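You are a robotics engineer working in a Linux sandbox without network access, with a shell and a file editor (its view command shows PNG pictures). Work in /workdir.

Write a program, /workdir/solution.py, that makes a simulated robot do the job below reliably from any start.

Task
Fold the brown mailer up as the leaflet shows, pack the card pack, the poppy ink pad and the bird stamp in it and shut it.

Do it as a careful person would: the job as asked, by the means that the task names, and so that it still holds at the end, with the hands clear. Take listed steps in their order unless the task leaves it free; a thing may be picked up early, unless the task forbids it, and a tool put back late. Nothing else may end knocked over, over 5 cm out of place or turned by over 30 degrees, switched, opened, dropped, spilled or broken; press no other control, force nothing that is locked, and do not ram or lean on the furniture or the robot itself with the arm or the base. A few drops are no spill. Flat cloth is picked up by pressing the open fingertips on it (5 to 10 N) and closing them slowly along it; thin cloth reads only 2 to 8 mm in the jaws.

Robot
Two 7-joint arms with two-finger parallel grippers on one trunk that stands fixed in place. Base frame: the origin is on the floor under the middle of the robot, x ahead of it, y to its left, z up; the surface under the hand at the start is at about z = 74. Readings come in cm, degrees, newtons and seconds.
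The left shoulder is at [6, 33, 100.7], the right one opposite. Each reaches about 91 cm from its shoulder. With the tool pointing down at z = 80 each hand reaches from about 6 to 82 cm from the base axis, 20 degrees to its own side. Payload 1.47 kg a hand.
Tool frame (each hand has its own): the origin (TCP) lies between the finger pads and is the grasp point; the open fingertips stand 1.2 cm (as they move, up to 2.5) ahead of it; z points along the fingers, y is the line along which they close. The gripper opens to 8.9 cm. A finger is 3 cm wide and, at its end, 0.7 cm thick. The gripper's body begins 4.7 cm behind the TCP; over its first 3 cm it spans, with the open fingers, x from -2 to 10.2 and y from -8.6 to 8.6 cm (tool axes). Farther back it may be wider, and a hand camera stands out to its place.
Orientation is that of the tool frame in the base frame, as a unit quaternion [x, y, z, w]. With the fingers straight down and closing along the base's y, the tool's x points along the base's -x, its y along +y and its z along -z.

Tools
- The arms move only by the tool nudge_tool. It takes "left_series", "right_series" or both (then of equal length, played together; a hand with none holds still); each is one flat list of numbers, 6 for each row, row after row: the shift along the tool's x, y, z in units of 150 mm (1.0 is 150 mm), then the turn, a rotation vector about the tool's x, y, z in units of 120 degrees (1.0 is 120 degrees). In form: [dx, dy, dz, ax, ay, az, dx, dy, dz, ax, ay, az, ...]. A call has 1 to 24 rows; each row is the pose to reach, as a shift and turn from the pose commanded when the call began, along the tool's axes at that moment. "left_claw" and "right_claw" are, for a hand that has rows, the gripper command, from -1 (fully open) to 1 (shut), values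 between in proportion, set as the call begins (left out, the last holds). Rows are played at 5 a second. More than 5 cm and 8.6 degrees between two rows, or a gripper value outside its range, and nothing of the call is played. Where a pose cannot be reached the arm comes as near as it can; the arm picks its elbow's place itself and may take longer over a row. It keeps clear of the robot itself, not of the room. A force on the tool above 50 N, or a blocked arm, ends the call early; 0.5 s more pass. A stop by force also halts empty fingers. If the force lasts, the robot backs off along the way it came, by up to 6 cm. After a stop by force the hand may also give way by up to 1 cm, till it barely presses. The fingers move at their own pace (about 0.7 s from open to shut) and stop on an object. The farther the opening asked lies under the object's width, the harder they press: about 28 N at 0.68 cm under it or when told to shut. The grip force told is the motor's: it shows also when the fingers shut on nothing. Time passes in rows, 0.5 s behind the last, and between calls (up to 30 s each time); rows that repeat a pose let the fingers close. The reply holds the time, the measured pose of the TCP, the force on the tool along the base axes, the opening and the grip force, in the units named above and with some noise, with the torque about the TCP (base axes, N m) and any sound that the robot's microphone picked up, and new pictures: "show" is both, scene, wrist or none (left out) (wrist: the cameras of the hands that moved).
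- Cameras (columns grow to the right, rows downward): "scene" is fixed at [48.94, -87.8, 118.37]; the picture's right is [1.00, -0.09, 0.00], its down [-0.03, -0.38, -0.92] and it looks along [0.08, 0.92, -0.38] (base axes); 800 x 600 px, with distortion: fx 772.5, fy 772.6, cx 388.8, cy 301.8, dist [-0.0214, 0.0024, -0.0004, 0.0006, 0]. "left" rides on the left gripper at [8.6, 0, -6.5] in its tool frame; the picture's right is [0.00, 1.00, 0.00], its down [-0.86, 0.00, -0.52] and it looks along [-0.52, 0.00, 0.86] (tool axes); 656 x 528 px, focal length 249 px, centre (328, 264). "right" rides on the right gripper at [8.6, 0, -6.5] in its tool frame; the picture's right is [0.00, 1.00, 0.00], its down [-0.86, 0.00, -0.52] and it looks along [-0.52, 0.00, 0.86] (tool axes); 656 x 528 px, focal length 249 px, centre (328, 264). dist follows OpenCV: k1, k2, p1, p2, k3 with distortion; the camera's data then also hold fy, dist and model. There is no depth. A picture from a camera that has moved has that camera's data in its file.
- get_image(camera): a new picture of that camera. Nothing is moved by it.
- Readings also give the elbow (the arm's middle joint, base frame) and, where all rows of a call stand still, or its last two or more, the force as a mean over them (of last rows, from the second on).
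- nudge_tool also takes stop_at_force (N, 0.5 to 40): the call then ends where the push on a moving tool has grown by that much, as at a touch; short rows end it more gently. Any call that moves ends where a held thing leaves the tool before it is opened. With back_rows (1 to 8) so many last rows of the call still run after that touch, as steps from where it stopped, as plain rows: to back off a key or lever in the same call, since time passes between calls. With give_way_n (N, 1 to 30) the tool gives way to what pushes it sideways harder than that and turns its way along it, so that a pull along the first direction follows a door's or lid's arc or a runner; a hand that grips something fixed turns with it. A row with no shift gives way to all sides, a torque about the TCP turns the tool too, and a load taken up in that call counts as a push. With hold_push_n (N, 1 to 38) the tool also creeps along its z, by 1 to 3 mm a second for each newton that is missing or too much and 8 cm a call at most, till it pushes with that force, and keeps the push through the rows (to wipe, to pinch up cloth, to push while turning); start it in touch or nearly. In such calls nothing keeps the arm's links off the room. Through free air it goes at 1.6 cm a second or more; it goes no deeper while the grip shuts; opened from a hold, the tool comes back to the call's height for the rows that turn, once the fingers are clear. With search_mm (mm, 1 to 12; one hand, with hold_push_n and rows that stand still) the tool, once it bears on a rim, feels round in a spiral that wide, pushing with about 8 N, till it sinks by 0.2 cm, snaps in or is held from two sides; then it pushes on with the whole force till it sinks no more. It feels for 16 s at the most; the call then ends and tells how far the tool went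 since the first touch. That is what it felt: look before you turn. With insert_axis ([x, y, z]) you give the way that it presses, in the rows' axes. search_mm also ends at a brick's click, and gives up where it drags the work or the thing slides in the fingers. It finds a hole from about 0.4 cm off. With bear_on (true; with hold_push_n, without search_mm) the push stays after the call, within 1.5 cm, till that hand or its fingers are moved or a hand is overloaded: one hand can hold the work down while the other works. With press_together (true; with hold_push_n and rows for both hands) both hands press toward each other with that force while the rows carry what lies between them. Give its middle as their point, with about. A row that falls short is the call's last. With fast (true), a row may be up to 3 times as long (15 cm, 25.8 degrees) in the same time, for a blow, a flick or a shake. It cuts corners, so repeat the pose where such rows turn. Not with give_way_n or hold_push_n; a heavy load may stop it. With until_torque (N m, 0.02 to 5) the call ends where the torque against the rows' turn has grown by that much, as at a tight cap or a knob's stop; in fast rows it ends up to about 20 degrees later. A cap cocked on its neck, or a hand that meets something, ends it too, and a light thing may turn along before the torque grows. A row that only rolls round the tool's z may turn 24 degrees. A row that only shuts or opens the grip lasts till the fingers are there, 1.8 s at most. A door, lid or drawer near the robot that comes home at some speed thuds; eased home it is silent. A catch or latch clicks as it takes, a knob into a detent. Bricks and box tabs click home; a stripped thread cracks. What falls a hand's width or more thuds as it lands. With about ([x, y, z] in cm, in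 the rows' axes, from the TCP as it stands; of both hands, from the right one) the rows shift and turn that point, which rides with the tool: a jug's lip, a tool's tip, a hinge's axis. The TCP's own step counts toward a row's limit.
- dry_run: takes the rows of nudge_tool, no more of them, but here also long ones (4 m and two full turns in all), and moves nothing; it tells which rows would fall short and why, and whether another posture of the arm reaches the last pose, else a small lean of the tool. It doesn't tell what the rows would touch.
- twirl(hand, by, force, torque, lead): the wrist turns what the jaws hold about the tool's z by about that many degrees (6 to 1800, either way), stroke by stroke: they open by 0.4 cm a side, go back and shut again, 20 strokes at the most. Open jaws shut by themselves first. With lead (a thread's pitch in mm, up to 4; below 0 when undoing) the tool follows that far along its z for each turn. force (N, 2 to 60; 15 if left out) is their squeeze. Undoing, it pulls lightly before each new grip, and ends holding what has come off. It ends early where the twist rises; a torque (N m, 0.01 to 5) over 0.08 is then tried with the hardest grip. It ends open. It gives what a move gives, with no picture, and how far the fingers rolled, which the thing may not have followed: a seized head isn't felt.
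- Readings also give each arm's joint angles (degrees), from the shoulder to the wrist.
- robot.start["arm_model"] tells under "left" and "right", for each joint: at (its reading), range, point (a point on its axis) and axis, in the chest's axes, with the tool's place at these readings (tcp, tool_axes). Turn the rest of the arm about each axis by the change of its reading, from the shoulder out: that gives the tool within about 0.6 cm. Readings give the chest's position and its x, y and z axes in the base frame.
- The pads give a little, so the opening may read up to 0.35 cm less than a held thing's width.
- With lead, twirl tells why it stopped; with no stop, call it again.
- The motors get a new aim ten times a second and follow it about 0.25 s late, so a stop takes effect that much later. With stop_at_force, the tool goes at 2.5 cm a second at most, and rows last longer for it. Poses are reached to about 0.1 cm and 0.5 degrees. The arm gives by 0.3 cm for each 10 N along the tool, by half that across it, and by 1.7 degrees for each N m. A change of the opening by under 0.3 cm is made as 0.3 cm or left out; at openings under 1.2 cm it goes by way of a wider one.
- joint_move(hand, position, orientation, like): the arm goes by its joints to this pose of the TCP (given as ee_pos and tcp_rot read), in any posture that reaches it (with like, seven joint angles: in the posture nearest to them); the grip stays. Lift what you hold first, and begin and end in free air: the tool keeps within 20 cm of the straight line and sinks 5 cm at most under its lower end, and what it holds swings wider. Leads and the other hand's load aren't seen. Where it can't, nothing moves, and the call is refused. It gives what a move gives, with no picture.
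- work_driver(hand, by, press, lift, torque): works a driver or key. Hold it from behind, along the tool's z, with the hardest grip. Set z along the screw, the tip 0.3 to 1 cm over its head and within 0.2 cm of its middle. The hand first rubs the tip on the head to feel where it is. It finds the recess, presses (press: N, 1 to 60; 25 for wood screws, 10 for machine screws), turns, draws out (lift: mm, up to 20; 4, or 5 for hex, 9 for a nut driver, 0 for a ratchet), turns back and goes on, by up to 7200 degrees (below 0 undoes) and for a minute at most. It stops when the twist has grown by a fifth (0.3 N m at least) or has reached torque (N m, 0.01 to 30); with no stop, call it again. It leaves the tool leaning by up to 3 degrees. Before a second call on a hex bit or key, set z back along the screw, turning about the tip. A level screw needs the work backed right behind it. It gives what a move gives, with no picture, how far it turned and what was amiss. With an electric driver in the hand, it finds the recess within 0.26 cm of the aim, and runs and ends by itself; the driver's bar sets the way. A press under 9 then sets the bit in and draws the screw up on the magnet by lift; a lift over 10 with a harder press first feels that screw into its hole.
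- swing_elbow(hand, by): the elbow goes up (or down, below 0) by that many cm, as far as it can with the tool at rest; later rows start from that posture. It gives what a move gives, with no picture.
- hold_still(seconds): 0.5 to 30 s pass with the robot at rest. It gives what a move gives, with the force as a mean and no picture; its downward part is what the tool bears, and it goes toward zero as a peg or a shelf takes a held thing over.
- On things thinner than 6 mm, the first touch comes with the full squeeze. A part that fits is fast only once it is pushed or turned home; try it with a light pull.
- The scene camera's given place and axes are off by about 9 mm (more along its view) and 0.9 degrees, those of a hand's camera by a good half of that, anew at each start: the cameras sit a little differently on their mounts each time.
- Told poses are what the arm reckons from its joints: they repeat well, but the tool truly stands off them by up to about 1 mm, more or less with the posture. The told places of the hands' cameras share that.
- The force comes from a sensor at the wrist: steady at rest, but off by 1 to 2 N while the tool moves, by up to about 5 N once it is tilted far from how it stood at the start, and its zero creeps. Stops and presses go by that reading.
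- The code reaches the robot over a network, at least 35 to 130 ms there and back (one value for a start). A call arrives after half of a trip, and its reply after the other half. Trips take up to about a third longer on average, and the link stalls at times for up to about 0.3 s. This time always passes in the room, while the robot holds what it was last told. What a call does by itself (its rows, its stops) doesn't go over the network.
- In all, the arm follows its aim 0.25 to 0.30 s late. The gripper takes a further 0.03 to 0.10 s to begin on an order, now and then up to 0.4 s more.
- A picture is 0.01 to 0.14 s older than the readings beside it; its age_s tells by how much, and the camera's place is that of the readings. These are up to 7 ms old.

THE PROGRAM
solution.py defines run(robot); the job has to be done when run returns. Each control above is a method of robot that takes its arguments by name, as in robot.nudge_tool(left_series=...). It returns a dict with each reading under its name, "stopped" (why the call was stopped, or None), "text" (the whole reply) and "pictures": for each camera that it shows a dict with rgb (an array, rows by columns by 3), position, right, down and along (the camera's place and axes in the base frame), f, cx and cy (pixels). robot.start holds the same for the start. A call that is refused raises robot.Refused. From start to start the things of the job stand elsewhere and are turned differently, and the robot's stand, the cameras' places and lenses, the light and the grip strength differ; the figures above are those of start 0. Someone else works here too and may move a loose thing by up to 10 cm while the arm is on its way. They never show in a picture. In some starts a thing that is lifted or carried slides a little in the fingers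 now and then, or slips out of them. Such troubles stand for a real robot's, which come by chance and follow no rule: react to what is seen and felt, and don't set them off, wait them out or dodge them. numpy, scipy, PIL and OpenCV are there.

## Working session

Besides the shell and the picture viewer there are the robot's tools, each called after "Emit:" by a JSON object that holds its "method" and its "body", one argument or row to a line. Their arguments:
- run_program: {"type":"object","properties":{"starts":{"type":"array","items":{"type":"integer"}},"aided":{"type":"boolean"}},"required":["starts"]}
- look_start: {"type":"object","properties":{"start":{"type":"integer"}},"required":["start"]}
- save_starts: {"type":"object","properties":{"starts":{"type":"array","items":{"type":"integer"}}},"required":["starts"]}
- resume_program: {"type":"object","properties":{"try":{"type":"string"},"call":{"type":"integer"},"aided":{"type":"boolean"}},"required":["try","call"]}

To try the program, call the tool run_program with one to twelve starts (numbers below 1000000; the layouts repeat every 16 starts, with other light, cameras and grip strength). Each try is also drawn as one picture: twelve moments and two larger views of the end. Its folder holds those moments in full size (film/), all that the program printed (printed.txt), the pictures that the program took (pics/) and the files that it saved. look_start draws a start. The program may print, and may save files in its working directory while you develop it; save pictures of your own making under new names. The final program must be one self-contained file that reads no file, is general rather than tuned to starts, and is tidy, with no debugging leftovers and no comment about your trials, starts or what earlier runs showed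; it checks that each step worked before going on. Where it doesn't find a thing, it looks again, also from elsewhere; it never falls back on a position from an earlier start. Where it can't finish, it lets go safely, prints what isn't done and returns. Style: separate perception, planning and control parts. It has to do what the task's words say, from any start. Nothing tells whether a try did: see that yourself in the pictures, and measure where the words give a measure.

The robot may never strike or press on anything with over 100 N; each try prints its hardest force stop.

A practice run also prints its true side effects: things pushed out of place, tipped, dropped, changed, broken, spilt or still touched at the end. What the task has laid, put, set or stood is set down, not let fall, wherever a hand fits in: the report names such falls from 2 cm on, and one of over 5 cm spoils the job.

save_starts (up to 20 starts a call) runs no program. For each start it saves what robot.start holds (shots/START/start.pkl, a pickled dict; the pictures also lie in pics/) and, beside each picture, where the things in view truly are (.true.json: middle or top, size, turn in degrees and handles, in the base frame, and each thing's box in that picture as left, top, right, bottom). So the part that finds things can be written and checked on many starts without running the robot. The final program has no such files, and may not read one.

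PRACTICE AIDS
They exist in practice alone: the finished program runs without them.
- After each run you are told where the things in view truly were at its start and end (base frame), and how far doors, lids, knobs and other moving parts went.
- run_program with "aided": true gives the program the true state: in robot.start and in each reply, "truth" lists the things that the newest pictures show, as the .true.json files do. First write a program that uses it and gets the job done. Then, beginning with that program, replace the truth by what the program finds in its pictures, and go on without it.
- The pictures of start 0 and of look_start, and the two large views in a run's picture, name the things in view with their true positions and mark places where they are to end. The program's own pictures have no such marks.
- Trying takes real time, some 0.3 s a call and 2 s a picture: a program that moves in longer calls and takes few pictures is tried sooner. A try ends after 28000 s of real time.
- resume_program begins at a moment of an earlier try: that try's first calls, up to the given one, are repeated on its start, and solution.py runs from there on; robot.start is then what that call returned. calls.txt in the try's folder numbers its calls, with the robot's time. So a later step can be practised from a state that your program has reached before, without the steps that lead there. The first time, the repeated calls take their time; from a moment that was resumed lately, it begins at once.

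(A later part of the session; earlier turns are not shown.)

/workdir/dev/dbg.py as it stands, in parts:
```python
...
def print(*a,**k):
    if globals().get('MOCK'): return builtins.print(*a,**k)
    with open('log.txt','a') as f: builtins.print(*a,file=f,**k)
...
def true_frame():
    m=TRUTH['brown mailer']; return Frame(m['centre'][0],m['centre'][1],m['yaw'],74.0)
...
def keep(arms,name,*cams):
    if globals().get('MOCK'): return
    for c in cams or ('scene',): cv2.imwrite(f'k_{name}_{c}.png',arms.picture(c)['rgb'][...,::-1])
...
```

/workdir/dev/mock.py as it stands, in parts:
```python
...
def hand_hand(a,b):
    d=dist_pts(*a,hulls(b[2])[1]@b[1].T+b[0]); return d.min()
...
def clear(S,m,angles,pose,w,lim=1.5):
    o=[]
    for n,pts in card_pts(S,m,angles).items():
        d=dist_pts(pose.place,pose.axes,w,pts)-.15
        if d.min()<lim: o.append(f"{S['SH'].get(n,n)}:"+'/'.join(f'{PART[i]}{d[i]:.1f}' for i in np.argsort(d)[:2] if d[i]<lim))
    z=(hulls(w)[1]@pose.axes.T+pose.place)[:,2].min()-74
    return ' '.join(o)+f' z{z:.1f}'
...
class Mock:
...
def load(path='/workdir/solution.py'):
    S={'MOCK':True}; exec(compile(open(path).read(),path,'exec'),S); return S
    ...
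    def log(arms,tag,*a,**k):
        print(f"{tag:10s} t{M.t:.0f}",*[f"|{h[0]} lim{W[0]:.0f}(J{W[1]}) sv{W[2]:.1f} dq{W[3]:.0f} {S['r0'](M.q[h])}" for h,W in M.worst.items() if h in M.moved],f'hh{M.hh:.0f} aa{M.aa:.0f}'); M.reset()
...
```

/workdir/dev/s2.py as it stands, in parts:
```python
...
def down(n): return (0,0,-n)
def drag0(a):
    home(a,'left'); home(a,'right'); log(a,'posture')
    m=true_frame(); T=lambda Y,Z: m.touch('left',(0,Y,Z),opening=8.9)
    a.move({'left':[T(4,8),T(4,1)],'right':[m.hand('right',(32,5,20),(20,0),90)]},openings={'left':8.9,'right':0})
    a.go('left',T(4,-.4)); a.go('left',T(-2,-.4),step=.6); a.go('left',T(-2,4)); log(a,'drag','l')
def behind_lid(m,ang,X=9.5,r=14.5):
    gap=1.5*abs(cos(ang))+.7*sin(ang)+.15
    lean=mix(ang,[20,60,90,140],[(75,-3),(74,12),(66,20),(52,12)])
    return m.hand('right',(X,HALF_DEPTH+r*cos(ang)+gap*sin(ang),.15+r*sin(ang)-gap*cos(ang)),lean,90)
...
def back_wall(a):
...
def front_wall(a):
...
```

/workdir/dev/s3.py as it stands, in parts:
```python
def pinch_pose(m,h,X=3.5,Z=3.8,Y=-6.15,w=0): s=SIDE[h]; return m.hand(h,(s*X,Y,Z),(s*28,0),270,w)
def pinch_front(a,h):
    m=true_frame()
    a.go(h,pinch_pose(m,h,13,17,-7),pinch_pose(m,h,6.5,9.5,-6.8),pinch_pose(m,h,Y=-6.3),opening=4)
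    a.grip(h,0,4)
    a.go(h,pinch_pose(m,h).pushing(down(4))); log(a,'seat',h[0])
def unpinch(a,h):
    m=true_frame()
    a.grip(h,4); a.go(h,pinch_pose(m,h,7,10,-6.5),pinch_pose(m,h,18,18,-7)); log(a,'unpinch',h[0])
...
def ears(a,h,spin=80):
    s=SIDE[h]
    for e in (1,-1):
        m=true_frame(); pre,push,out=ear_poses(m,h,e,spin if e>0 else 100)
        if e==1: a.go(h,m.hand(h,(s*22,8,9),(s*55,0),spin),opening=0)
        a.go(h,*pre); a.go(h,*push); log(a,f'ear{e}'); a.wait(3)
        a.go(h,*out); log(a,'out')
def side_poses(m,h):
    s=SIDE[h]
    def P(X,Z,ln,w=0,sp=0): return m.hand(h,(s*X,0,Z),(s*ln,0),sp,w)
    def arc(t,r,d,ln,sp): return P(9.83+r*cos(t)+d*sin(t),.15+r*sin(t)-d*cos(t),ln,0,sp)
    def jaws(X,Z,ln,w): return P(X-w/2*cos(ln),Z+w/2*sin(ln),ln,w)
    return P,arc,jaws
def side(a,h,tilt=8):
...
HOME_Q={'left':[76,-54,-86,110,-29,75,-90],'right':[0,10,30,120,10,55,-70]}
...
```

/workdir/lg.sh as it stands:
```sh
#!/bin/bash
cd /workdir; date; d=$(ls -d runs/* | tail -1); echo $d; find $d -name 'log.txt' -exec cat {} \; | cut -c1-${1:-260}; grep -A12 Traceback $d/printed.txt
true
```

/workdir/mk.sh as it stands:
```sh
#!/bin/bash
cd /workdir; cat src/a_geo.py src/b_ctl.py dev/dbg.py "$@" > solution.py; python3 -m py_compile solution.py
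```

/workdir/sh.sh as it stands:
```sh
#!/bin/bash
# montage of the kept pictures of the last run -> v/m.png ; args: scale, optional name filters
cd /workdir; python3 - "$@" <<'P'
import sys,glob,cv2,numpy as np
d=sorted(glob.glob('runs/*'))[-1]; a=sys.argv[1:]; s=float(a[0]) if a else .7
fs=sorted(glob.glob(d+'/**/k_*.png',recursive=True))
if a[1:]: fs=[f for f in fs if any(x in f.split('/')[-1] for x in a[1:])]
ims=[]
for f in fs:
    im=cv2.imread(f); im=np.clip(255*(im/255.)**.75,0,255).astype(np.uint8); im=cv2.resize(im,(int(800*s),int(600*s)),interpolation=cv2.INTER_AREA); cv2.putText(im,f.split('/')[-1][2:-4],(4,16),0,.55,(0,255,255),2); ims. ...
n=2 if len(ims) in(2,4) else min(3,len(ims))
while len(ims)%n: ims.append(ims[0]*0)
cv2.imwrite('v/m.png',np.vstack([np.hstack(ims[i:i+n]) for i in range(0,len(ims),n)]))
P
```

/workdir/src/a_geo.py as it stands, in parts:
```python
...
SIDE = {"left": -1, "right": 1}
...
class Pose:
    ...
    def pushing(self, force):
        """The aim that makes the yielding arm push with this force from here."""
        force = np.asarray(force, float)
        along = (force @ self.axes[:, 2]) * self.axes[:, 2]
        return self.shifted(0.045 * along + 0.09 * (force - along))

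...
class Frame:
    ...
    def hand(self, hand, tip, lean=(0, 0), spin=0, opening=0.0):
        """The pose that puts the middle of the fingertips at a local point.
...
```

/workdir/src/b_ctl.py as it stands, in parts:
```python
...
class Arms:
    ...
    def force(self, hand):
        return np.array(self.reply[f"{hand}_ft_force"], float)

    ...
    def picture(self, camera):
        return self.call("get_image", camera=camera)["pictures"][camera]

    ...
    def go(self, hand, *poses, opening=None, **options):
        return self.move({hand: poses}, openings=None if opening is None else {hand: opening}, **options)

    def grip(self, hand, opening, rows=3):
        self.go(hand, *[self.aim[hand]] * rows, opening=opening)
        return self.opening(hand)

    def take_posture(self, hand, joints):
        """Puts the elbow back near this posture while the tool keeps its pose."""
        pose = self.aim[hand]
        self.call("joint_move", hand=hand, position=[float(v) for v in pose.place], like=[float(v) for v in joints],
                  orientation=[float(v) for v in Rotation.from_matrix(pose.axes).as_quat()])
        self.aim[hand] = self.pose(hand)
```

View /workdir/v/m.png

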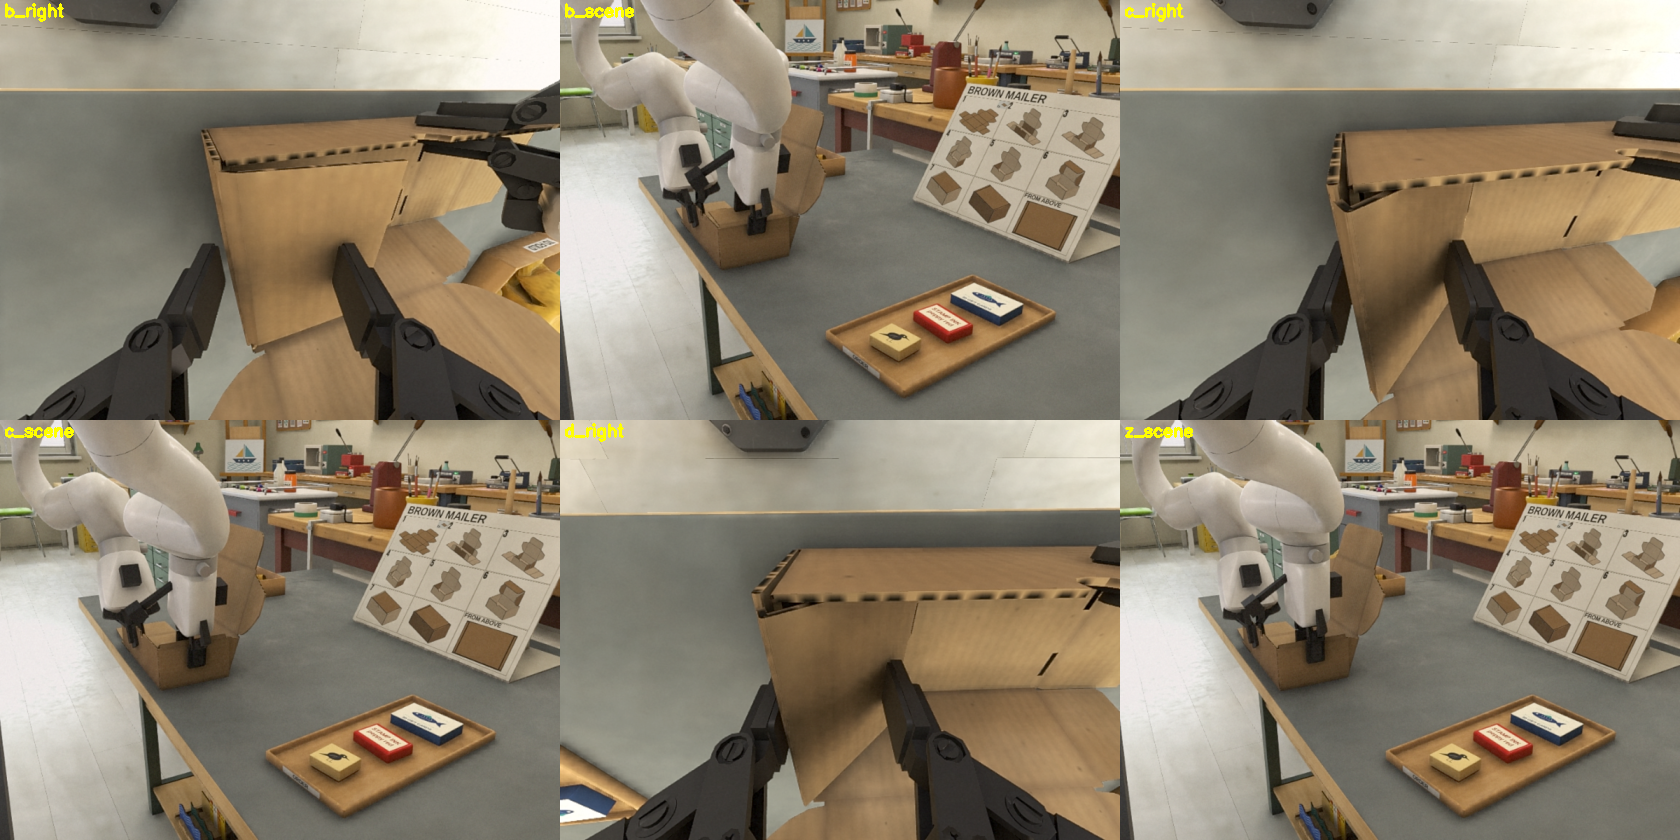

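```bash
cd /workdir
grep -n "def hand_boxes" -A16 dev/kin.py
cat > dev/s4.py <<'P'

def pinch_pose(m,h,X=3.5,Z=3.8,Y=-6.15,w=0): s=SIDE[h]; return m.hand(h,(s*X,Y,Z),(s*28,0),90,w)
def straddle(m,Z,X=-9.5,lean=-0): return m.hand('left',(X,-.2,Z),(lean,-6),0)
def lock_walls(a):
    m=true_frame()
    a.go('left',m.hand('left',(-19,-2,9),(-55,0),90),m.hand('left',(-16,-2,18),(-20,0),70)); a.take_posture('left',HOME_Q['left'])
    a.go('left',m.hand('left',(-14,-1,14),(-10,-6),0),straddle(m,10,-10.2),straddle(m,3,-10),opening=5); log(a,'over'); keep(a,'a','left','right')
    a.go('left',straddle(m,1.2),straddle(m,1.2),opening=2); a.go('left',straddle(m,.45).pushing(down(8)),step=.5); log(a,'press')
    a.grip('right',4); a.go('right',pinch_pose(m,'right',7,10,-6.5),pinch_pose(m,'right',18,16,-4)); log(a,'let go')
    a.go('right',m.hand('right',(26,12,16),(55,5),90),behind_lid(m,58,22),behind_lid(m,58),opening=0)
    a.go('right',*[behind_lid(m,x) for x in np.linspace(60,94,6)]); log(a,'lid'); keep(a,'b','left','scene')
    a.grip('left',0,4); log(a,'pinch')
    a.go('right',behind_lid(m,80),behind_lid(m,78,22),m.hand('right',(24,8,9),(55,0),80)); log(a,'locked')
P
cat > dev/r.py <<'P'
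@guarded
def run(a):
    a.picture('scene'); 
    pinch_front(a,'right')
    ears(a,'left')
    lock_walls(a)
    ears(a,'right')
    side(a,'right')
P
./mk.sh dev/s2.py dev/s3.py dev/s4.py dev/r.py
cat > /tmp/t.py <<'P'
import sys; sys.path.insert(0,'/workdir/dev')
from mock import *
S=load(); m=S['Frame'](47.4,24.5,-90,74)
A={'front wall':82,'back wall':90,'left front ear':88,'left back ear':88,'right front ear':88,'right back ear':88}
for Z,w in((10,5),(3,5),(.45,2)): print(Z,clear(S,m,A,S['straddle'](m,Z),w))
P,arc,jaws=S['side_poses'](m,'right')
A2=dict(A); A2.update({'right outer wall':90,'right wall top':90,'right inner wall':60})
for p,w in ((P(8.6,10.4,20),6),(jaws(10.2,3,20,6),6),(P(9.5,3,0),1)): print(clear(S,m,A2,p,w), hand_hand((p.place,p.axes,w),(S['straddle'](m,.45).place,S['straddle'](m,.45).axes,.3)))
P
python3 /tmp/t.py
cat > dev/r0.py <<'P'
@guarded
def run(a):
    drag0(a); back_wall(a); front_wall(a)
    pinch_front(a,'right')
    ears(a,'left')
    lock_walls(a)
    ears(a,'right')
    side(a,'right')
P
./mk.sh dev/s2.py dev/s3.py dev/s4.py dev/r0.py; python3 dev/mock.py 47.4 24.5 -90 | tail -28
```

```text
37:def hand_boxes(w):
38-    """convex pieces (vertex lists) in tool frame for opening w"""
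39-    sy=(w/2+2.6-3.5)/5.5; zj=-15+5.91+5.5*np.sqrt(1-sy*sy); yj=w/2+2.6; zt=zj+6.1; y=w/2
40-    out=[]
41-    def prism(yz,hx): return np.array([[x,a,b] for x in (-hx,hx) for a,b in yz])
42-    for s in (-1,1):
43-        out.append(prism([(s*y,zt),(s*(y+.7),zt),(s*(y+1.3),zt-3.8),(s*y,zt-3.8)],1.5))
44-        out.append(prism([(s*(y+.3),zt-3.8),(s*(y+1.6),zt-3.6),(s*(yj+1.0),zj+.4),(s*(yj+.8),zj-.8),(s*(y+.4),zt-5.2)],1.4))
45-        out.append(prism([(s*(yj+1.0),zj),(s*(yj+1.4),zj-1.5),(s*4.5,-9.6),(s*2,-7.5),(s*(y+.4),zt-4.6)],1.0))
46-    out.append(np.array([[x*a,yy*b,z] for a,b,z in ((2,4.9,-4.7),(2,4.9,-7.7),(3.2,5.3,-10),(3.75,4.5,-13),(3.75,3.75,-15)) for x in (-1,1) for yy in (-1,1)]))
47-    out.append(np.array([[x,yy,z] for x in (-2.5,-4.7) for yy in (-1.5,1.5) for z in (-8,-12.3)]))
48-    al=np.array([-.52,0,.86]); dn=np.array([-.86,0,-.52]); c=np.array([8.6,0,-6.5])
49-    out.append(np.array([c+a*al+d*dn+[0,yy,0] for a in (-2.8,0) for d in (-1.5,1.5) for yy in (-1.6,1.6)]))
50-    out.append(np.array([np.array(e)+d*np.array([.6,0,-.6])+[0,yy,0] for e in ((9.3,0,-8),(3,0,-14)) for d in (-.7,.7) for yy in (-.7,.7)]))
51-    return out
10  z10.0
3  z3.0
0.45 floor:fing-0.1/fing0.5 lfe:body0.1/fing0.7 lbe:fing0.7/knuck0.9 lo:fing-0.1/fing1.2 z0.2
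 z9.5 8.769229880409698
lid:box1.3 rfe:fing0.3/fing21.5 rbe:fing0.3/fing21.5 rw:box1.3 ro:fing0.2 z2.8 6.795672392934447
lid:box1.3 tk:box1.5 rfe:fing0.2/fing20.4 rbe:fing0.2/fing20.5 rw:box1.3 ro:fing0.0/fing20.3 rt:fing20.4/fing20.4 ri:fing-0.7/fing2-0.0 z2.9 8.548039575944642
back       t82 |r lim33(J7) sv8.5 dq1 [32 50 44 100 -107 46 142] hh7 aa27
free       t86 |l lim39(J2) sv6.8 dq7 [64 -27 -92 124 -0 69 -24] |r lim32(J7) sv1.9 dq27 [3 -3 26 125 25 51 -35] hh10 aa32
seat       t91 |r lim56(J4) sv7.1 dq6 [29 37 26 110 11 15 -52] hh15 aa35
ear1       t98 |l lim29(J2) sv7.7 dq8 [89 -84 -108 120 -28 57 -103] hh6 aa26
out        t102 |l lim32(J2) sv10.4 dq5 [86 -84 -107 104 -25 74 -112] hh9 aa29
ear-1      t106 |l lim35(J2) sv11.0 dq8 [81 -77 -110 131 -24 53 -89] hh5 aa25
out        t111 |l lim38(J2) sv11.1 dq5 [79 -78 -110 114 -21 71 -96] hh8 aa28
over       t118 |l lim27(J7) sv11.1 dq7 [91 -60 -93 140 -76 62 -132] hh2 aa14
press      t120 |l lim41(J4) sv11.6 dq3 [94 -61 -98 140 -81 59 -129] hh3 aa13
let go     t123 |r lim56(J4) sv7.1 dq7 [3 7 38 125 31 35 -73] hh4 aa13
lid        t127 |r lim55(J2) sv7.8 dq11 [-2 47 40 92 54 51 -103] hh13 aa28
pinch      t129 |l lim41(J4) sv11.6 dq0 [94 -61 -98 140 -81 59 -129] hh13 aa28
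locked     t131 |r lim41(J7) sv8.4 dq7 [-17 34 41 115 60 37 -134] hh13 aa30
ear1       t135 |r lim25(J7) sv5.3 dq8 [0 57 50 102 73 15 -147] hh10 aa23
out        t140 |r lim22(J7) sv5.5 dq5 [-18 48 51 118 73 23 -153] hh13 aa26
ear-1      t144 |r lim9(J7) sv3.5 dq12 [-4 57 58 109 91 8 -146] hh10 aa23
out        t148 |r lim30(J7) sv3.9 dq5 [-23 47 57 126 83 19 -143] hh13 aa26
tilt       t150 |l lim38(J7) sv11.6 dq8 [88 -65 -95 140 -74 58 -137] |r lim31(J7) sv6.2 dq7 [-34 40 53 131 67 29 -144] hh23 aa39
under      t152 |l lim41(J4) sv11.6 dq4 [94 -60 -98 140 -81 59 -129] |r lim31(J7) sv6.4 dq4 [-27 44 55 126 72 22 -144] hh24 aa38
up         t156 |r lim33(J7) sv6.3 dq6 [17 30 31 104 2 34 -138] hh12 aa17
open       t157 |r lim40(J7) sv9.4 dq3 [21 32 29 101 -1 36 -135] hh9 aa15
r85        t159 |r lim40(J7) sv9.5 dq1 [23 37 27 100 -3 33 -134] hh8 aa14
r120       t160 |r lim41(J7) sv9.7 dq1 [24 40 26 100 -4 29 -134] hh7 aa14
w4         t161 |r lim46(J7) sv9.3 dq9 [30 40 21 94 -8 39 -129] hh8 aa13
w2         t162 |r lim50(J7) sv8.7 dq9 [35 42 18 89 -11 47 -125] hh9 aa12
shut       t163 |r lim52(J7) sv8.2 dq6 [37 44 16 84 -13 54 -123] hh8 aa10
open       t164 |r lim52(J7) sv8.2 dq0 [37 44 16 84 -13 54 -123] hh8 aa10
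free       t166 |r lim25(J7) sv7.8 dq14 [13 14 27 113 14 42 -150] hh8 aa10
```

```bash
cd /workdir && python3 - <<'P'
s=open('dev/s4.py').read()
s=s.replace("X=3.5,Z=3.8,Y=-6.15,w=0): s=SIDE[h]; return m.hand(h,(s*X,Y,Z),(s*28,0),90,w)","X=4.5,Z=3.8,Y=-6.15,w=0): s=SIDE[h]; return m.hand(h,(s*X,Y,Z),(s*35,0),90,w)").replace("(lean,-6),0)","(lean,-1),0)")
s=s.replace("m.hand('right',(24,8,9),(55,0),80)); log(a,'locked')","m.hand('right',(26,6,14),(45,0),80)); a.take_posture('right',[0,30,10,110,20,50,-90]); log(a,'locked')")
s+='''
def pinch_front(a,h):
    m=true_frame()
    a.go(h,pinch_pose(m,h,14,16,-7),pinch_pose(m,h,8.5,9.5,-6.8),pinch_pose(m,h,Y=-6.3),opening=4)
    a.grip(h,0,4)
    a.go(h,pinch_pose(m,h).pushing(down(4))); log(a,'seat',h[0])
'''
open('dev/s4.py','w').write(s)
P
./mk.sh dev/s2.py dev/s3.py dev/s4.py dev/r0.py; python3 dev/mock.py 47.4 24.5 -90 | tail -26 | cut -c1-120 | head -16;  ./mk.sh dev/s2.py dev/s3.py dev/s4.py dev/r.py
```

```text
seat       t91 |r lim53(J4) sv5.7 dq9 [26 36 31 114 36 9 -78] hh17 aa38
ear1       t98 |l lim29(J2) sv7.7 dq8 [89 -84 -108 120 -28 57 -103] hh7 aa29
out        t102 |l lim32(J2) sv10.4 dq5 [86 -84 -107 104 -25 74 -112] hh10 aa32
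ear-1      t106 |l lim35(J2) sv11.0 dq8 [81 -77 -110 131 -24 53 -89] hh7 aa28
out        t110 |l lim38(J2) sv11.1 dq5 [79 -78 -110 114 -21 71 -96] hh10 aa31
over       t117 |l lim27(J7) sv11.1 dq8 [95 -60 -94 136 -71 66 -134] hh5 aa17
press      t120 |l lim42(J7) sv12.0 dq3 [98 -61 -99 136 -75 63 -132] hh6 aa16
let go     t122 |r lim53(J4) sv6.0 dq7 [6 6 33 128 47 33 -88] hh6 aa16
lid        t127 |r lim55(J7) sv7.9 dq8 [3 45 32 92 60 54 -105] hh13 aa28
pinch      t128 |l lim43(J7) sv12.0 dq0 [98 -61 -99 136 -75 63 -132] hh13 aa28
locked     t132 |r lim54(J7) sv8.7 dq7 [-2 17 24 119 56 44 -122] hh13 aa29
ear1       t137 |r lim22(J7) sv6.2 dq8 [9 50 37 101 85 24 -150] hh10 aa23
out        t141 |r lim18(J7) sv6.5 dq5 [-5 40 35 117 84 34 -157] hh13 aa26
ear-1      t145 |r lim18(J7) sv5.5 dq8 [7 46 42 110 99 21 -143] hh10 aa23
out        t150 |r lim31(J7) sv5.9 dq4 [-8 36 40 125 92 32 -144] hh13 aa26
tilt       t152 |l lim35(J7) sv12.0 dq7 [91 -64 -95 135 -69 63 -140] |r lim27(J7) sv7.8 dq6 [-18 31 35 130 78 40 -148] h
```

Emit:
{"method": "resume_program", "body": {
  "try": "024_start15",
  "call": 34,
  "aided": true
}}

```text
start 15: the program ran to its end; ended at 190 s after 60 calls; force stops 0; side effects: order box is still touched; order box left front ear is still touched; order box left back ear is still touched; order box left side is still touched; picture: runs/028_start15/film.png
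truly, at the start (base frame, cm): brown mailer middle [53.7, 23.5, 74.1], turned -89.0 degrees; card pack middle [70.5, -16.4, 75.2], turned -80.0 degrees; brown mailer inside top [54.1, 23.5, 74.3], turned -89.0 degrees; poppy ink pad middle [61.6, -17.6, 75.2], turned -87.0 degrees; bird stamp middle [53.2, -18.7, 75.3], turned -77.0 degrees; brown mailer front wall middle [44.0, 23.3, 74.1], turned to 0.0 degrees (shut 90.0, open 0.0); brown mailer left front ear middle [43.9, 35.6, 74.1], turned to -0.0 degrees (shut 90.0, open 0.0); brown mailer left outer wall middle [53.5, 37.0, 74.1], turned to 0.0 degrees (shut 90.0, open 0.0); brown mailer right front ear middle [44.2, 11.1, 74.1], turned to -0.0 degrees (shut 90.0, open 0.0); brown mailer left wall top middle [53.5, 40.9, 74.1], turned to 0.0 degrees (shut 90.0, open 0.0); brown mailer right outer wall middle [53.9, 10.0, 74.1], turned to 0.0 degrees (shut 90.0, open 0.0); brown mailer back wall middle [63.5, 23.6, 74.1], turned to -0.0 degrees (shut 90.0, open 0.0); order tray middle [62.1, -17.5, 74.6], turned -83.0 degrees; brown mailer left inner wall middle [53.4, 44.9, 74.1], turned to 0.0 degrees (shut 90.0, open 0.0); brown mailer left back ear middle [63.2, 35.9, 74.1], turned to 0.0 degrees (shut 90.0, open 0.0); brown mailer right inner wall middle [54.0, 2.1, 74.1], turned to 0.0 degrees (shut 90.0, open 0.0)
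truly, at the end (base frame, cm): brown mailer middle [47.0, 24.6, 74.1], turned -90.0 degrees; card pack middle [70.5, -16.4, 75.2], turned -80.0 degrees; poppy ink pad middle [61.6, -17.6, 75.2], turned -87.0 degrees; bird stamp middle [53.2, -18.7, 75.3], turned -77.0 degrees; brown mailer left back ear middle [50.5, 34.1, 77.7], turned to 91.0 degrees (shut 90.0, open 0.0); brown mailer left front ear middle [43.2, 34.1, 78.0], turned to 91.2 degrees (shut 90.0, open 0.0); brown mailer left outer wall middle [47.1, 38.1, 74.2], turned to 0.0 degrees (shut 90.0, open 0.0); brown mailer left wall top middle [47.1, 42.1, 74.2], turned to 0.7 degrees (shut 90.0, open 0.0); brown mailer right lid wing middle [53.1, 13.2, 87.5], turned to 5.1 degrees (shut 90.0, open 0.0); brown mailer back wall middle [53.3, 24.6, 77.8], turned to 88.6 degrees (shut 90.0, open 0.0); brown mailer front wall middle [40.4, 24.7, 77.7], turned to 83.0 degrees (shut 90.0, open 0.0); brown mailer left inner wall middle [47.1, 46.0, 74.2], turned to 0.5 degrees (shut 90.0, open 0.0); brown mailer left lid wing middle [53.5, 36.0, 87.5], turned to 0.0 degrees (shut 90.0, open 0.0); brown mailer right inner wall middle [47.0, 13.4, 82.0], turned to 61.6 degrees (shut 90.0, open 0.0); brown mailer right wall top middle [46.9, 10.1, 80.1], turned to 42.4 degrees (shut 90.0, open 0.0); brown mailer lid middle [53.4, 24.6, 87.4], turned to 0.8 degrees (shut 90.0, open 0.0)
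truly, parts that move: brown mailer front wall turns from 90 (shut) to 0 (open) degrees: 0 at the start, 0 to 90.1 on the way, 83 at the end; brown mailer left front ear turns from 90 (shut) to 0 (open) degrees: -0 at the start, -0.9 to 148.9 on the way, 91.2 at the end; brown mailer left outer wall turns from 90 (shut) to 0 (open) degrees: 0 at the start, 0 to 1.4 on the way, 0 at the end; brown mailer right front ear turns from 90 (shut) to 0 (open) degrees: -0 at the start, -0.9 to 145.3 on the way, 89.6 at the end; brown mailer left wall top turns from 90 (shut) to 0 (open) degrees: 0 at the start, 0 to 0.8 on the way, 0.7 at the end; brown mailer right outer wall turns from 90 (shut) to 0 (open) degrees: 0 at the start, 0 to 90.3 on the way, 89.8 at the end; brown mailer back wall turns from 90 (shut) to 0 (open) degrees: -0 at the start, -0 to 92.2 on the way, 88.6 at the end; brown mailer left inner wall turns from 90 (shut) to 0 (open) degrees: 0 at the start, 0 to 0.5 on the way, 0.5 at the end
```

```bash
cd /workdir && ./lg.sh ; ./sh.sh 0.6
```

```text
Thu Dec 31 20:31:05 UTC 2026
runs/028_start15
seat #4 t93 |r[4.5 -6.1 3.8] F[0.4 -0.6 3.0] w0.27 | rw=6 F=90 B=74 c=(47.1,24.5,74.2,-90.0,0)
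ear1 #7 t100 |l[-6.2 2.7 2.8] F[-0.6 -0.2 0.5] |r[4.5 -6.2 3.8] F[1.2 -1.1 4.0] w0.31 | lbe=138 B=76 c=(47.2,24.4,74.2,-90.0,0)
out #9 t105 |l[-18.2 2.2 2.8] F[0.1 0.2 -0.1] |r[4.5 -6.2 3.8] F[1.2 -0.1 3.1] w0.27 | lbe=77 B=72
ear-1 #11 t110 |l[-6.2 -3.0 2.8] F[-1.0 0.8 -0.1] |r[4.5 -6.2 3.8] F[2.8 0.2 4.0] w0.27 | lfe=149 c=(47.3,24.3,74.2,-90.0,0)
out #13 t114 |l[-18.0 -2.5 2.8] F[0.2 0.4 -0.2] |r[4.5 -6.2 3.8] F[0.0 0.7 2.2] w0.27 | lfe=84 c=(47.2,24.4,74.2,-90.0,0)
over #16 t124 |l[-10.0 -0.2 3.1] F[0.4 -0.4 0.1] w4.95 |r[4.5 -6.1 3.7] F[-0.4 0.2 2.7] w0.27 | 
press #20 t126 |l[-9.6 -0.2 0.4] F[-1.0 -2.7 8.0] w1.99 |r[4.5 -6.2 3.7] F[0.4 -0.2 2.1] w0.27 | lbe=79 c=(47.2,24.4,74.1,-90.0,0)
let go #22 t129 |l[-9.6 -0.2 0.4] F[-1.0 -2.6 8.2] w1.99 |r[18.0 -4.3 16.1] F[-0.6 -0.6 -0.4] w4.02 | F=83
lid #24 t134 |l[-9.6 -0.2 0.4] F[-0.1 -2.4 7.3] w1.95 |r[9.4 6.3 14.7] F[0.8 1.6 -0.1] | rw=8 B=92 lid=2 c=(47.1,24.3,74.2,-91.0,0)
pinch #27 t141 |l[-9.3 -0.3 0.4] F[1.6 -1.0 7.6] w0.31 |r[9.4 6.4 14.7] F[-0.5 0.4 -0.4] | lfe=91 lbe=90 rw=6 c=(47.0,24.5,74.1,-92.0,0)
locked #29 t146 |l[-9.3 -0.1 0.4] F[1.1 -1.3 6.5] w0.31 |r[26.0 6.7 14.0] F[-0.2 0.2 -0.7] | c=(47.0,24.5,74.1,-91.0,0)
ear1 #32 t152 |l[-9.3 -0.1 0.4] F[-4.9 -0.9 7.4] w0.35 |r[7.0 2.3 2.8] F[7.6 1.0 0.9] | lbe=92 rw=15 rbe=134 c=(47.6,24.9,74.3,-88.0,1)
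out #34 t158 |l[-9.3 -0.2 0.4] F[-0.9 -0.3 6.2] w0.31 |r[18.2 1.8 2.7] F[-0.3 -0.2 -0.6] | rbe=76 c=(47.3,24.7,74.1,-90.0,0)
ear-1 #36 t163 |l[-9.3 -0.1 0.4] F[-0.6 0.3 6.2] w0.31 |r[6.0 -3.1 2.7] F[0.8 0.9 -0.5] | rfe=145 c=(47.4,24.7,74.2,-89.0,0)
out #38 t168 |l[-9.3 -0.2 0.4] F[-0.5 0.1 6.2] w0.31 |r[17.8 -2.4 2.8] F[-0.2 0.3 -0.5] | rfe=82 c=(47.3,24.7,74.1,-90.0,0)
tilt #39 t171 |l[-9.4 -0.2 2.2] F[0.4 -0.0 -0.9] w0.27 |r[28.0 0.0 3.0] F[0.0 0.2 -0.5] | lbe=90 c=(47.2,24.7,77.1,-90.0,7)
under #43 t173 |l[-9.4 -0.1 0.5] F[-0.8 -2.9 9.8] w0.35 |r[21.8 0.0 3.0] F[0.0 0.0 -0.5] | ri=10 rt=11 F=81 ro=10 B=90 c=(47.2,24.5,74.4,-90.0,1)
up #44 t177 |l[-9.3 0.0 0.4] F[0.0 -0.1 6.9] w0.31 |r[9.5 0.5 11.0] F[0.8 -0.3 -0.2] | ri=6 rfe=90 rbe=90 F=83 ro=90 c=(47.0,24.6,74.2,-91.0,0)
open #45 t178 |l[-9.3 0.1 0.4] F[-0.4 0.6 6.2] w0.31 |r[8.6 0.2 10.8] F[1.5 -0.1 0.3] w5.97 | ri=14 rt=33 c=(47.1,24.6,74.2,-90.0,0)
r85 #46 t180 |l[-9.3 0.1 0.4] F[-0.5 0.2 6.1] w0.31 |r[7.3 0.2 7.1] F[1.4 -0.5 1.8] w5.97 | rt=71 c=(47.1,24.6,74.1,-90.0,0)
r120 #49 t181 |l[-9.3 0.1 0.4] F[-0.5 0.3 5.9] w0.31 |r[7.2 0.1 4.1] F[-0.0 -0.7 1.9] w6.01 | rw=5 ri=43 rt=76
w4 #50 t183 |l[-9.3 0.1 0.4] F[-0.4 0.3 5.9] w0.31 |r[8.1 0.2 3.5] F[-1.5 -0.6 1.2] w4.06 | ri=66
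w2 #53 t184 |l[-9.3 0.1 0.4] F[0.2 -0.5 6.3] w0.31 |r[8.9 0.3 3.1] F[2.3 0.3 0.6] w2.22 | ri=87 c=(47.0,24.6,74.1,-90.0,0)
shut #54 t186 |l[-9.3 0.1 0.4] F[-0.9 -0.7 6.6] w0.31 |r[9.5 0.3 3.1] F[3.9 -1.3 4.3] w0.94 | ri=110 rt=70 c=(47.0,24.7,74.1,-90.0,0)
open #57 t188 |l[-9.3 0.1 0.4] F[-0.8 -1.1 6.7] w0.31 |r[9.6 0.3 3.0] F[-0.4 0.0 0.0] w3.04 | rt=68
free #58 t190 |l[-9.4 0.1 0.4] F[-0.2 -0.7 6.7] w0.31 |r[17.9 0.3 15.9] F[0.1 -0.2 -0.4] w3.04 | ri=62 rt=42 c=(47.0,24.6,74.1,-90.0,0)
```

```bash
cd /workdir && ./sh.sh 0.7 a_left c_r d_r e_r d_s e_s; cat runs/028*/calls.txt | tail -24 | tr '\n' ';'
```

```text
71 166.2 s hold_still;72 168.3 s nudge_tool;73 171.1 s nudge_tool;74 171.1 s get_image;75 171.2 s get_image;76 172.2 s nudge_tool;77 173.2 s nudge_tool;78 177.1 s nudge_tool;79 178.2 s nudge_tool;80 179.8 s nudge_tool;81 179.8 s get_image;82 179.9 s get_image;83 181.3 s nudge_tool;84 182.6 s nudge_tool;85 182.7 s get_image;86 182.7 s get_image;87 184.3 s nudge_tool;88 185.7 s nudge_tool;89 185.7 s get_image;90 185.8 s get_image;91 188.4 s nudge_tool;92 190.1 s nudge_tool;93 190.1 s get_image;94 190.2 s get_image;
```

View /workdir/v/m.png

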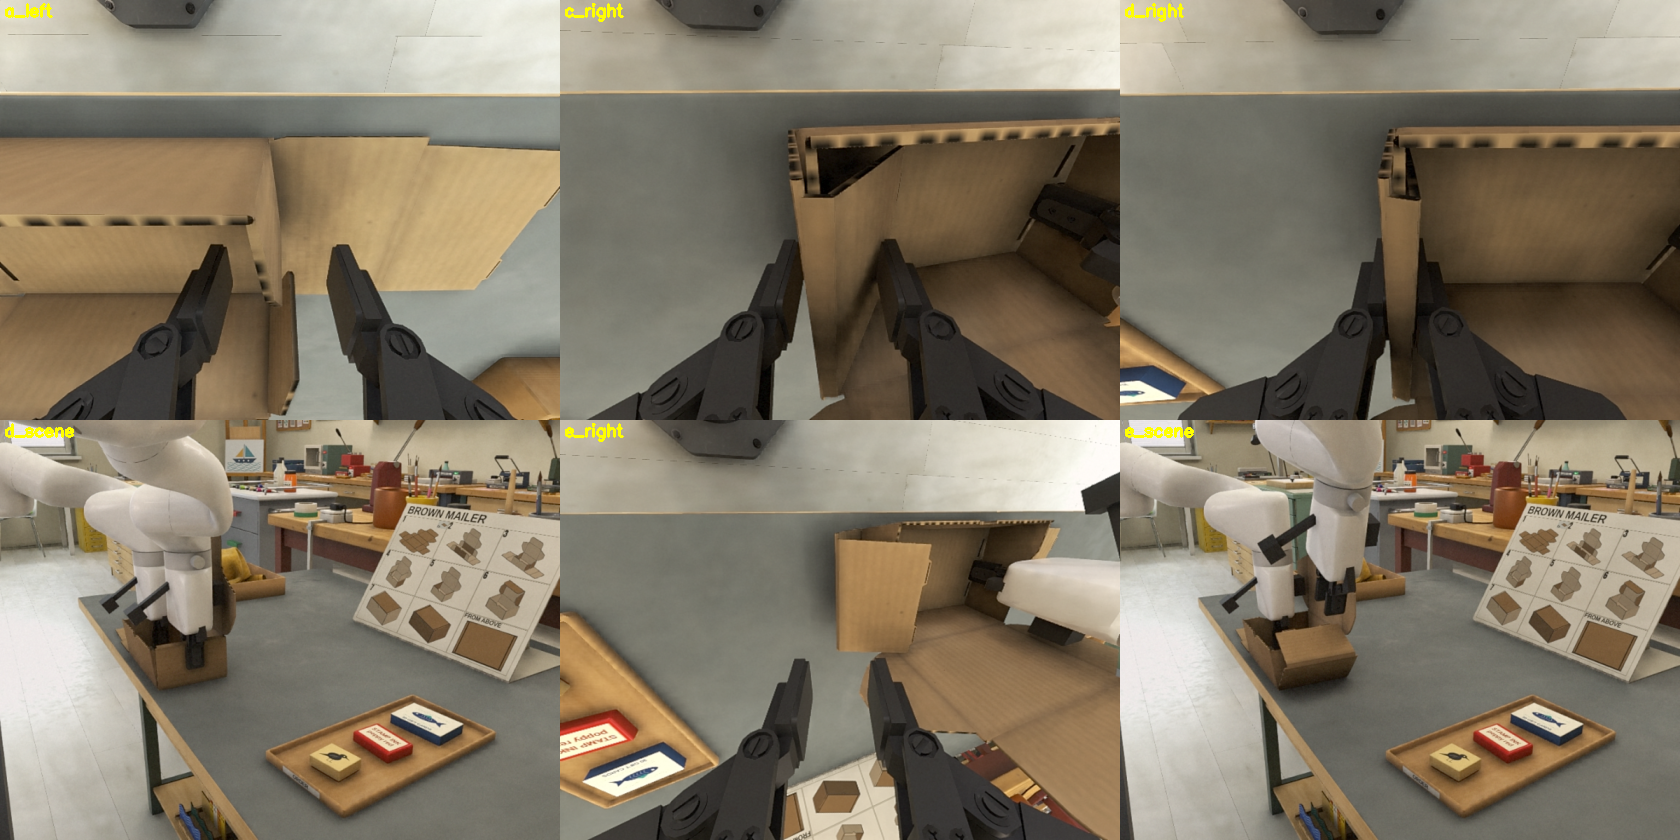

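```bash
cd /workdir && cat > dev/r.py <<'P'
@guarded
def run(a):
    a.picture('scene'); m=true_frame(); h='right'; P,arc,jaws=side_poses(m,h)
    def Q(Z,Y=1.5,ly=-15): return m.hand(h,(9.5,Y,Z),(0,ly),0,1.3)
    a.go(h,jaws(10.1,3,5,2.3),opening=2.3); log(a,'w2')
    a.go(h,Q(3,1,-8),Q(2.2),Q(2.2),opening=1.4); log(a,'w1.4')
    for z in (1.6,1.2,.8,.4):
        a.go(h,Q(z),Q(z)); a.picture('right'); log(a,f'z{z}','r'); print(a.reply['text'][-150:] if 'click' in a.reply['text'] else '')
        if a.force(h)[2]>16: break
    keep(a,'a','right')
    a.grip(h,0,4); print([k for k in a.reply if 'left' not in k and 'right' not in k], a.reply['text'][-250:]); a.picture('right'); log(a,'shut')
    a.grip(h,3); a.picture('right'); log(a,'open')
    a.go(h,P(9.5,10,0),P(18,16,20)); keep(a,'e','scene',h); log(a,'free')
P
./mk.sh dev/s2.py dev/s3.py dev/s4.py dev/r.py
```

```text
(no output)
```

Emit:
{"method": "resume_program", "body": {
  "try": "028_start15",
  "call": 84,
  "aided": true
}}

```text
start 15: the program ran to its end; ended at 197 s after 19 calls; force stops 0; side effects: order box is still touched; order box left front ear is still touched; order box left back ear is still touched; order box left side is still touched; picture: runs/029_start15/film.png
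truly, at the start (base frame, cm): brown mailer middle [53.7, 23.5, 74.1], turned -89.0 degrees; card pack middle [70.5, -16.4, 75.2], turned -80.0 degrees; brown mailer inside top [54.1, 23.5, 74.3], turned -89.0 degrees; poppy ink pad middle [61.6, -17.6, 75.2], turned -87.0 degrees; bird stamp middle [53.2, -18.7, 75.3], turned -77.0 degrees; brown mailer front wall middle [44.0, 23.3, 74.1], turned to 0.0 degrees (shut 90.0, open 0.0); brown mailer left front ear middle [43.9, 35.6, 74.1], turned to -0.0 degrees (shut 90.0, open 0.0); brown mailer left outer wall middle [53.5, 37.0, 74.1], turned to 0.0 degrees (shut 90.0, open 0.0); brown mailer right front ear middle [44.2, 11.1, 74.1], turned to -0.0 degrees (shut 90.0, open 0.0); brown mailer left wall top middle [53.5, 40.9, 74.1], turned to 0.0 degrees (shut 90.0, open 0.0); brown mailer right outer wall middle [53.9, 10.0, 74.1], turned to 0.0 degrees (shut 90.0, open 0.0); brown mailer back wall middle [63.5, 23.6, 74.1], turned to -0.0 degrees (shut 90.0, open 0.0); order tray middle [62.1, -17.5, 74.6], turned -83.0 degrees; brown mailer left inner wall middle [53.4, 44.9, 74.1], turned to 0.0 degrees (shut 90.0, open 0.0); brown mailer left back ear middle [63.2, 35.9, 74.1], turned to 0.0 degrees (shut 90.0, open 0.0); brown mailer right inner wall middle [54.0, 2.1, 74.1], turned to 0.0 degrees (shut 90.0, open 0.0)
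truly, at the end (base frame, cm): brown mailer middle [47.4, 24.6, 74.1], turned -88.0 degrees; card pack middle [70.5, -16.4, 75.2], turned -80.0 degrees; brown mailer inside top [47.8, 24.6, 74.3], turned -88.0 degrees; poppy ink pad middle [61.6, -17.6, 75.2], turned -87.0 degrees; bird stamp middle [53.2, -18.7, 75.3], turned -77.0 degrees; brown mailer left back ear middle [50.6, 34.2, 77.7], turned to 91.1 degrees (shut 90.0, open 0.0); brown mailer left front ear middle [43.3, 33.9, 78.0], turned to 90.6 degrees (shut 90.0, open 0.0); brown mailer left outer wall middle [47.0, 38.1, 74.2], turned to 0.1 degrees (shut 90.0, open 0.0); brown mailer left wall top middle [46.8, 42.1, 74.2], turned to 0.7 degrees (shut 90.0, open 0.0); brown mailer right lid wing middle [54.0, 13.4, 87.5], turned to 5.1 degrees (shut 90.0, open 0.0); brown mailer back wall middle [53.7, 24.8, 77.8], turned to 88.4 degrees (shut 90.0, open 0.0); brown mailer front wall middle [40.8, 24.4, 77.7], turned to 83.0 degrees (shut 90.0, open 0.0); brown mailer left inner wall middle [46.7, 46.0, 74.3], turned to 0.5 degrees (shut 90.0, open 0.0); brown mailer left lid wing middle [53.5, 36.3, 87.5], turned to 0.0 degrees (shut 90.0, open 0.0); brown mailer right wall top middle [47.7, 15.1, 81.6], turned to 70.0 degrees (shut 90.0, open 0.0); brown mailer lid middle [53.9, 24.8, 87.4], turned to 0.7 degrees (shut 90.0, open 0.0)
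truly, parts that move: brown mailer front wall turns from 90 (shut) to 0 (open) degrees: 0 at the start, 0 to 90.1 on the way, 83 at the end; brown mailer left front ear turns from 90 (shut) to 0 (open) degrees: -0 at the start, -0.9 to 148.9 on the way, 90.6 at the end; brown mailer left outer wall turns from 90 (shut) to 0 (open) degrees: 0 at the start, 0 to 1.4 on the way, 0.1 at the end; brown mailer right front ear turns from 90 (shut) to 0 (open) degrees: -0 at the start, -0.9 to 145.3 on the way, 89.6 at the end; brown mailer left wall top turns from 90 (shut) to 0 (open) degrees: 0 at the start, 0 to 0.8 on the way, 0.7 at the end; brown mailer right outer wall turns from 90 (shut) to 0 (open) degrees: 0 at the start, 0 to 90.3 on the way, 89.9 at the end; brown mailer back wall turns from 90 (shut) to 0 (open) degrees: -0 at the start, -0 to 92.2 on the way, 88.4 at the end; brown mailer left inner wall turns from 90 (shut) to 0 (open) degrees: 0 at the start, 0 to 0.5 on the way, 0.5 at the end
```

```bash
cd /workdir && ./lg.sh 400; ./sh.sh 0.6
```

```text
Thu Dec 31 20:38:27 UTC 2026
runs/029_start15
w2 #2 t184 |l[-9.3 0.1 0.4] F[0.4 -0.5 6.2] w0.31 |r[9.0 0.1 3.0] F[-1.4 0.4 0.4] w2.22 | ri=87 rt=78 ro=89 lbe=91 rbe=90 lfe=91 rfe=89 rw=5 B=89 c=(47.0,24.6,74.1,-90.0,0)
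w1.4 #3 t185 |l[-9.3 0.0 0.4] F[1.3 1.5 5.7] w0.31 |r[9.3 0.7 2.7] F[-1.0 -3.8 7.8] w1.56 | ri=101 rt=73 c=(47.5,24.6,74.1,-88.0,0)
z1.6 #5 t186 |r[9.2 0.8 2.3] F[-1.4 -2.3 9.1] w1.56 | 

z1.2 #7 t187 |r[9.2 0.9 2.0] F[-1.2 -2.3 9.9] w1.6 | 

z0.8 #9 t188 |r[9.2 1.0 1.7] F[-1.0 -1.2 10.6] w1.6 | 

z0.4 #11 t189 |r[9.2 1.0 1.6] F[1.5 -3.4 15.5] w1.6 | ri=103

['stopped', 'text', 't', 'chest position', 'chest axes', 'truth', 'pictures', 'arm_model', 'taken'] , 5.5, 94.0, -25.3, 38.7, -110.4]
right_elbow: [21.3, -15.79, 119.49]
right joints allow a turn about the tool's z of: [330.0, -80.0]
chest position: [-0.05, -0.02, 100.71]
chest axes: [[1.0, 0.0, 0.0004], [0.0, 1.0, 0.0002], [-0.0004, -0.0002, 1.0]]
shut #14 t191 |l[-9.3 0.0 0.4] F[1.1 1.8 5.2] w0.31 |r[9.4 1.0 1.6] F[4.3 -5.5 17.2] w1.17 | ri=110 rt=69
open #16 t194 |l[-9.3 0.0 0.4] F[0.6 -0.2 6.4] w0.31 |r[9.5 0.9 1.6] F[-0.9 0.3 1.5] w2.96 | 
free #19 t197 |l[-9.3 0.1 0.4] F[0.7 -0.1 6.4] w0.31 |r[17.9 -0.9 15.8] F[0.2 -0.2 -0.3] w2.96 | F=83 c=(47.4,24.6,74.1,-88.0,0)
```

View /workdir/v/m.png

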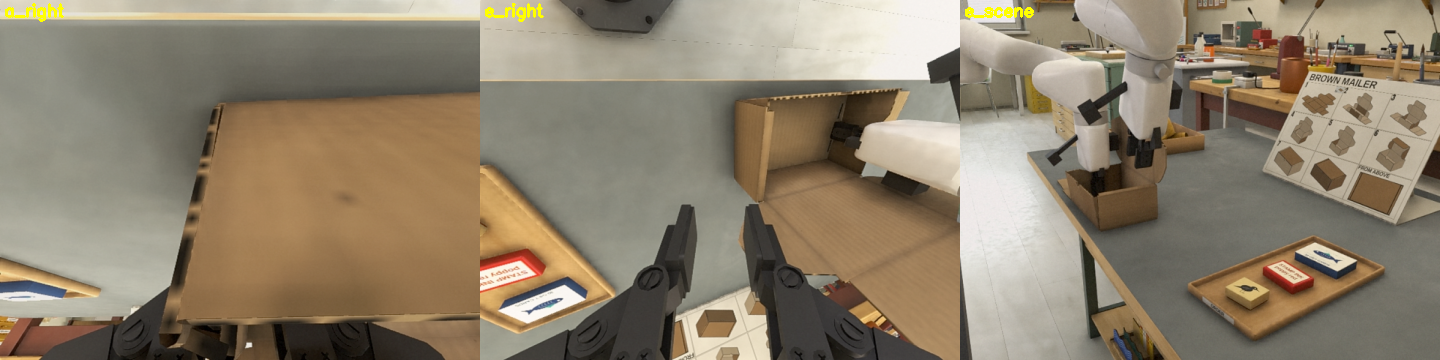

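```bash
cd /workdir && ls runs/029_start15; cat runs/029_start15/printed.txt | head -20; tail -20 runs/029*/calls.txt | tr '\n' ';'
```

```text
calls.txt
film
film.png
k_a_right.png
k_e_right.png
k_e_scene.png
log.txt
pics
printed.txt
solution.py
84 182.6 s nudge_tool;85 182.6 s get_image;86 184.0 s nudge_tool;87 185.3 s nudge_tool;88 186.3 s nudge_tool;89 186.3 s get_image;90 187.3 s nudge_tool;91 187.4 s get_image;92 188.4 s nudge_tool;93 188.4 s get_image;94 189.4 s nudge_tool;95 189.4 s get_image;96 189.5 s get_image;97 191.1 s nudge_tool;98 191.1 s get_image;99 194.1 s nudge_tool;100 194.2 s get_image;101 196.7 s nudge_tool;102 196.8 s get_image;103 196.8 s get_image;
```

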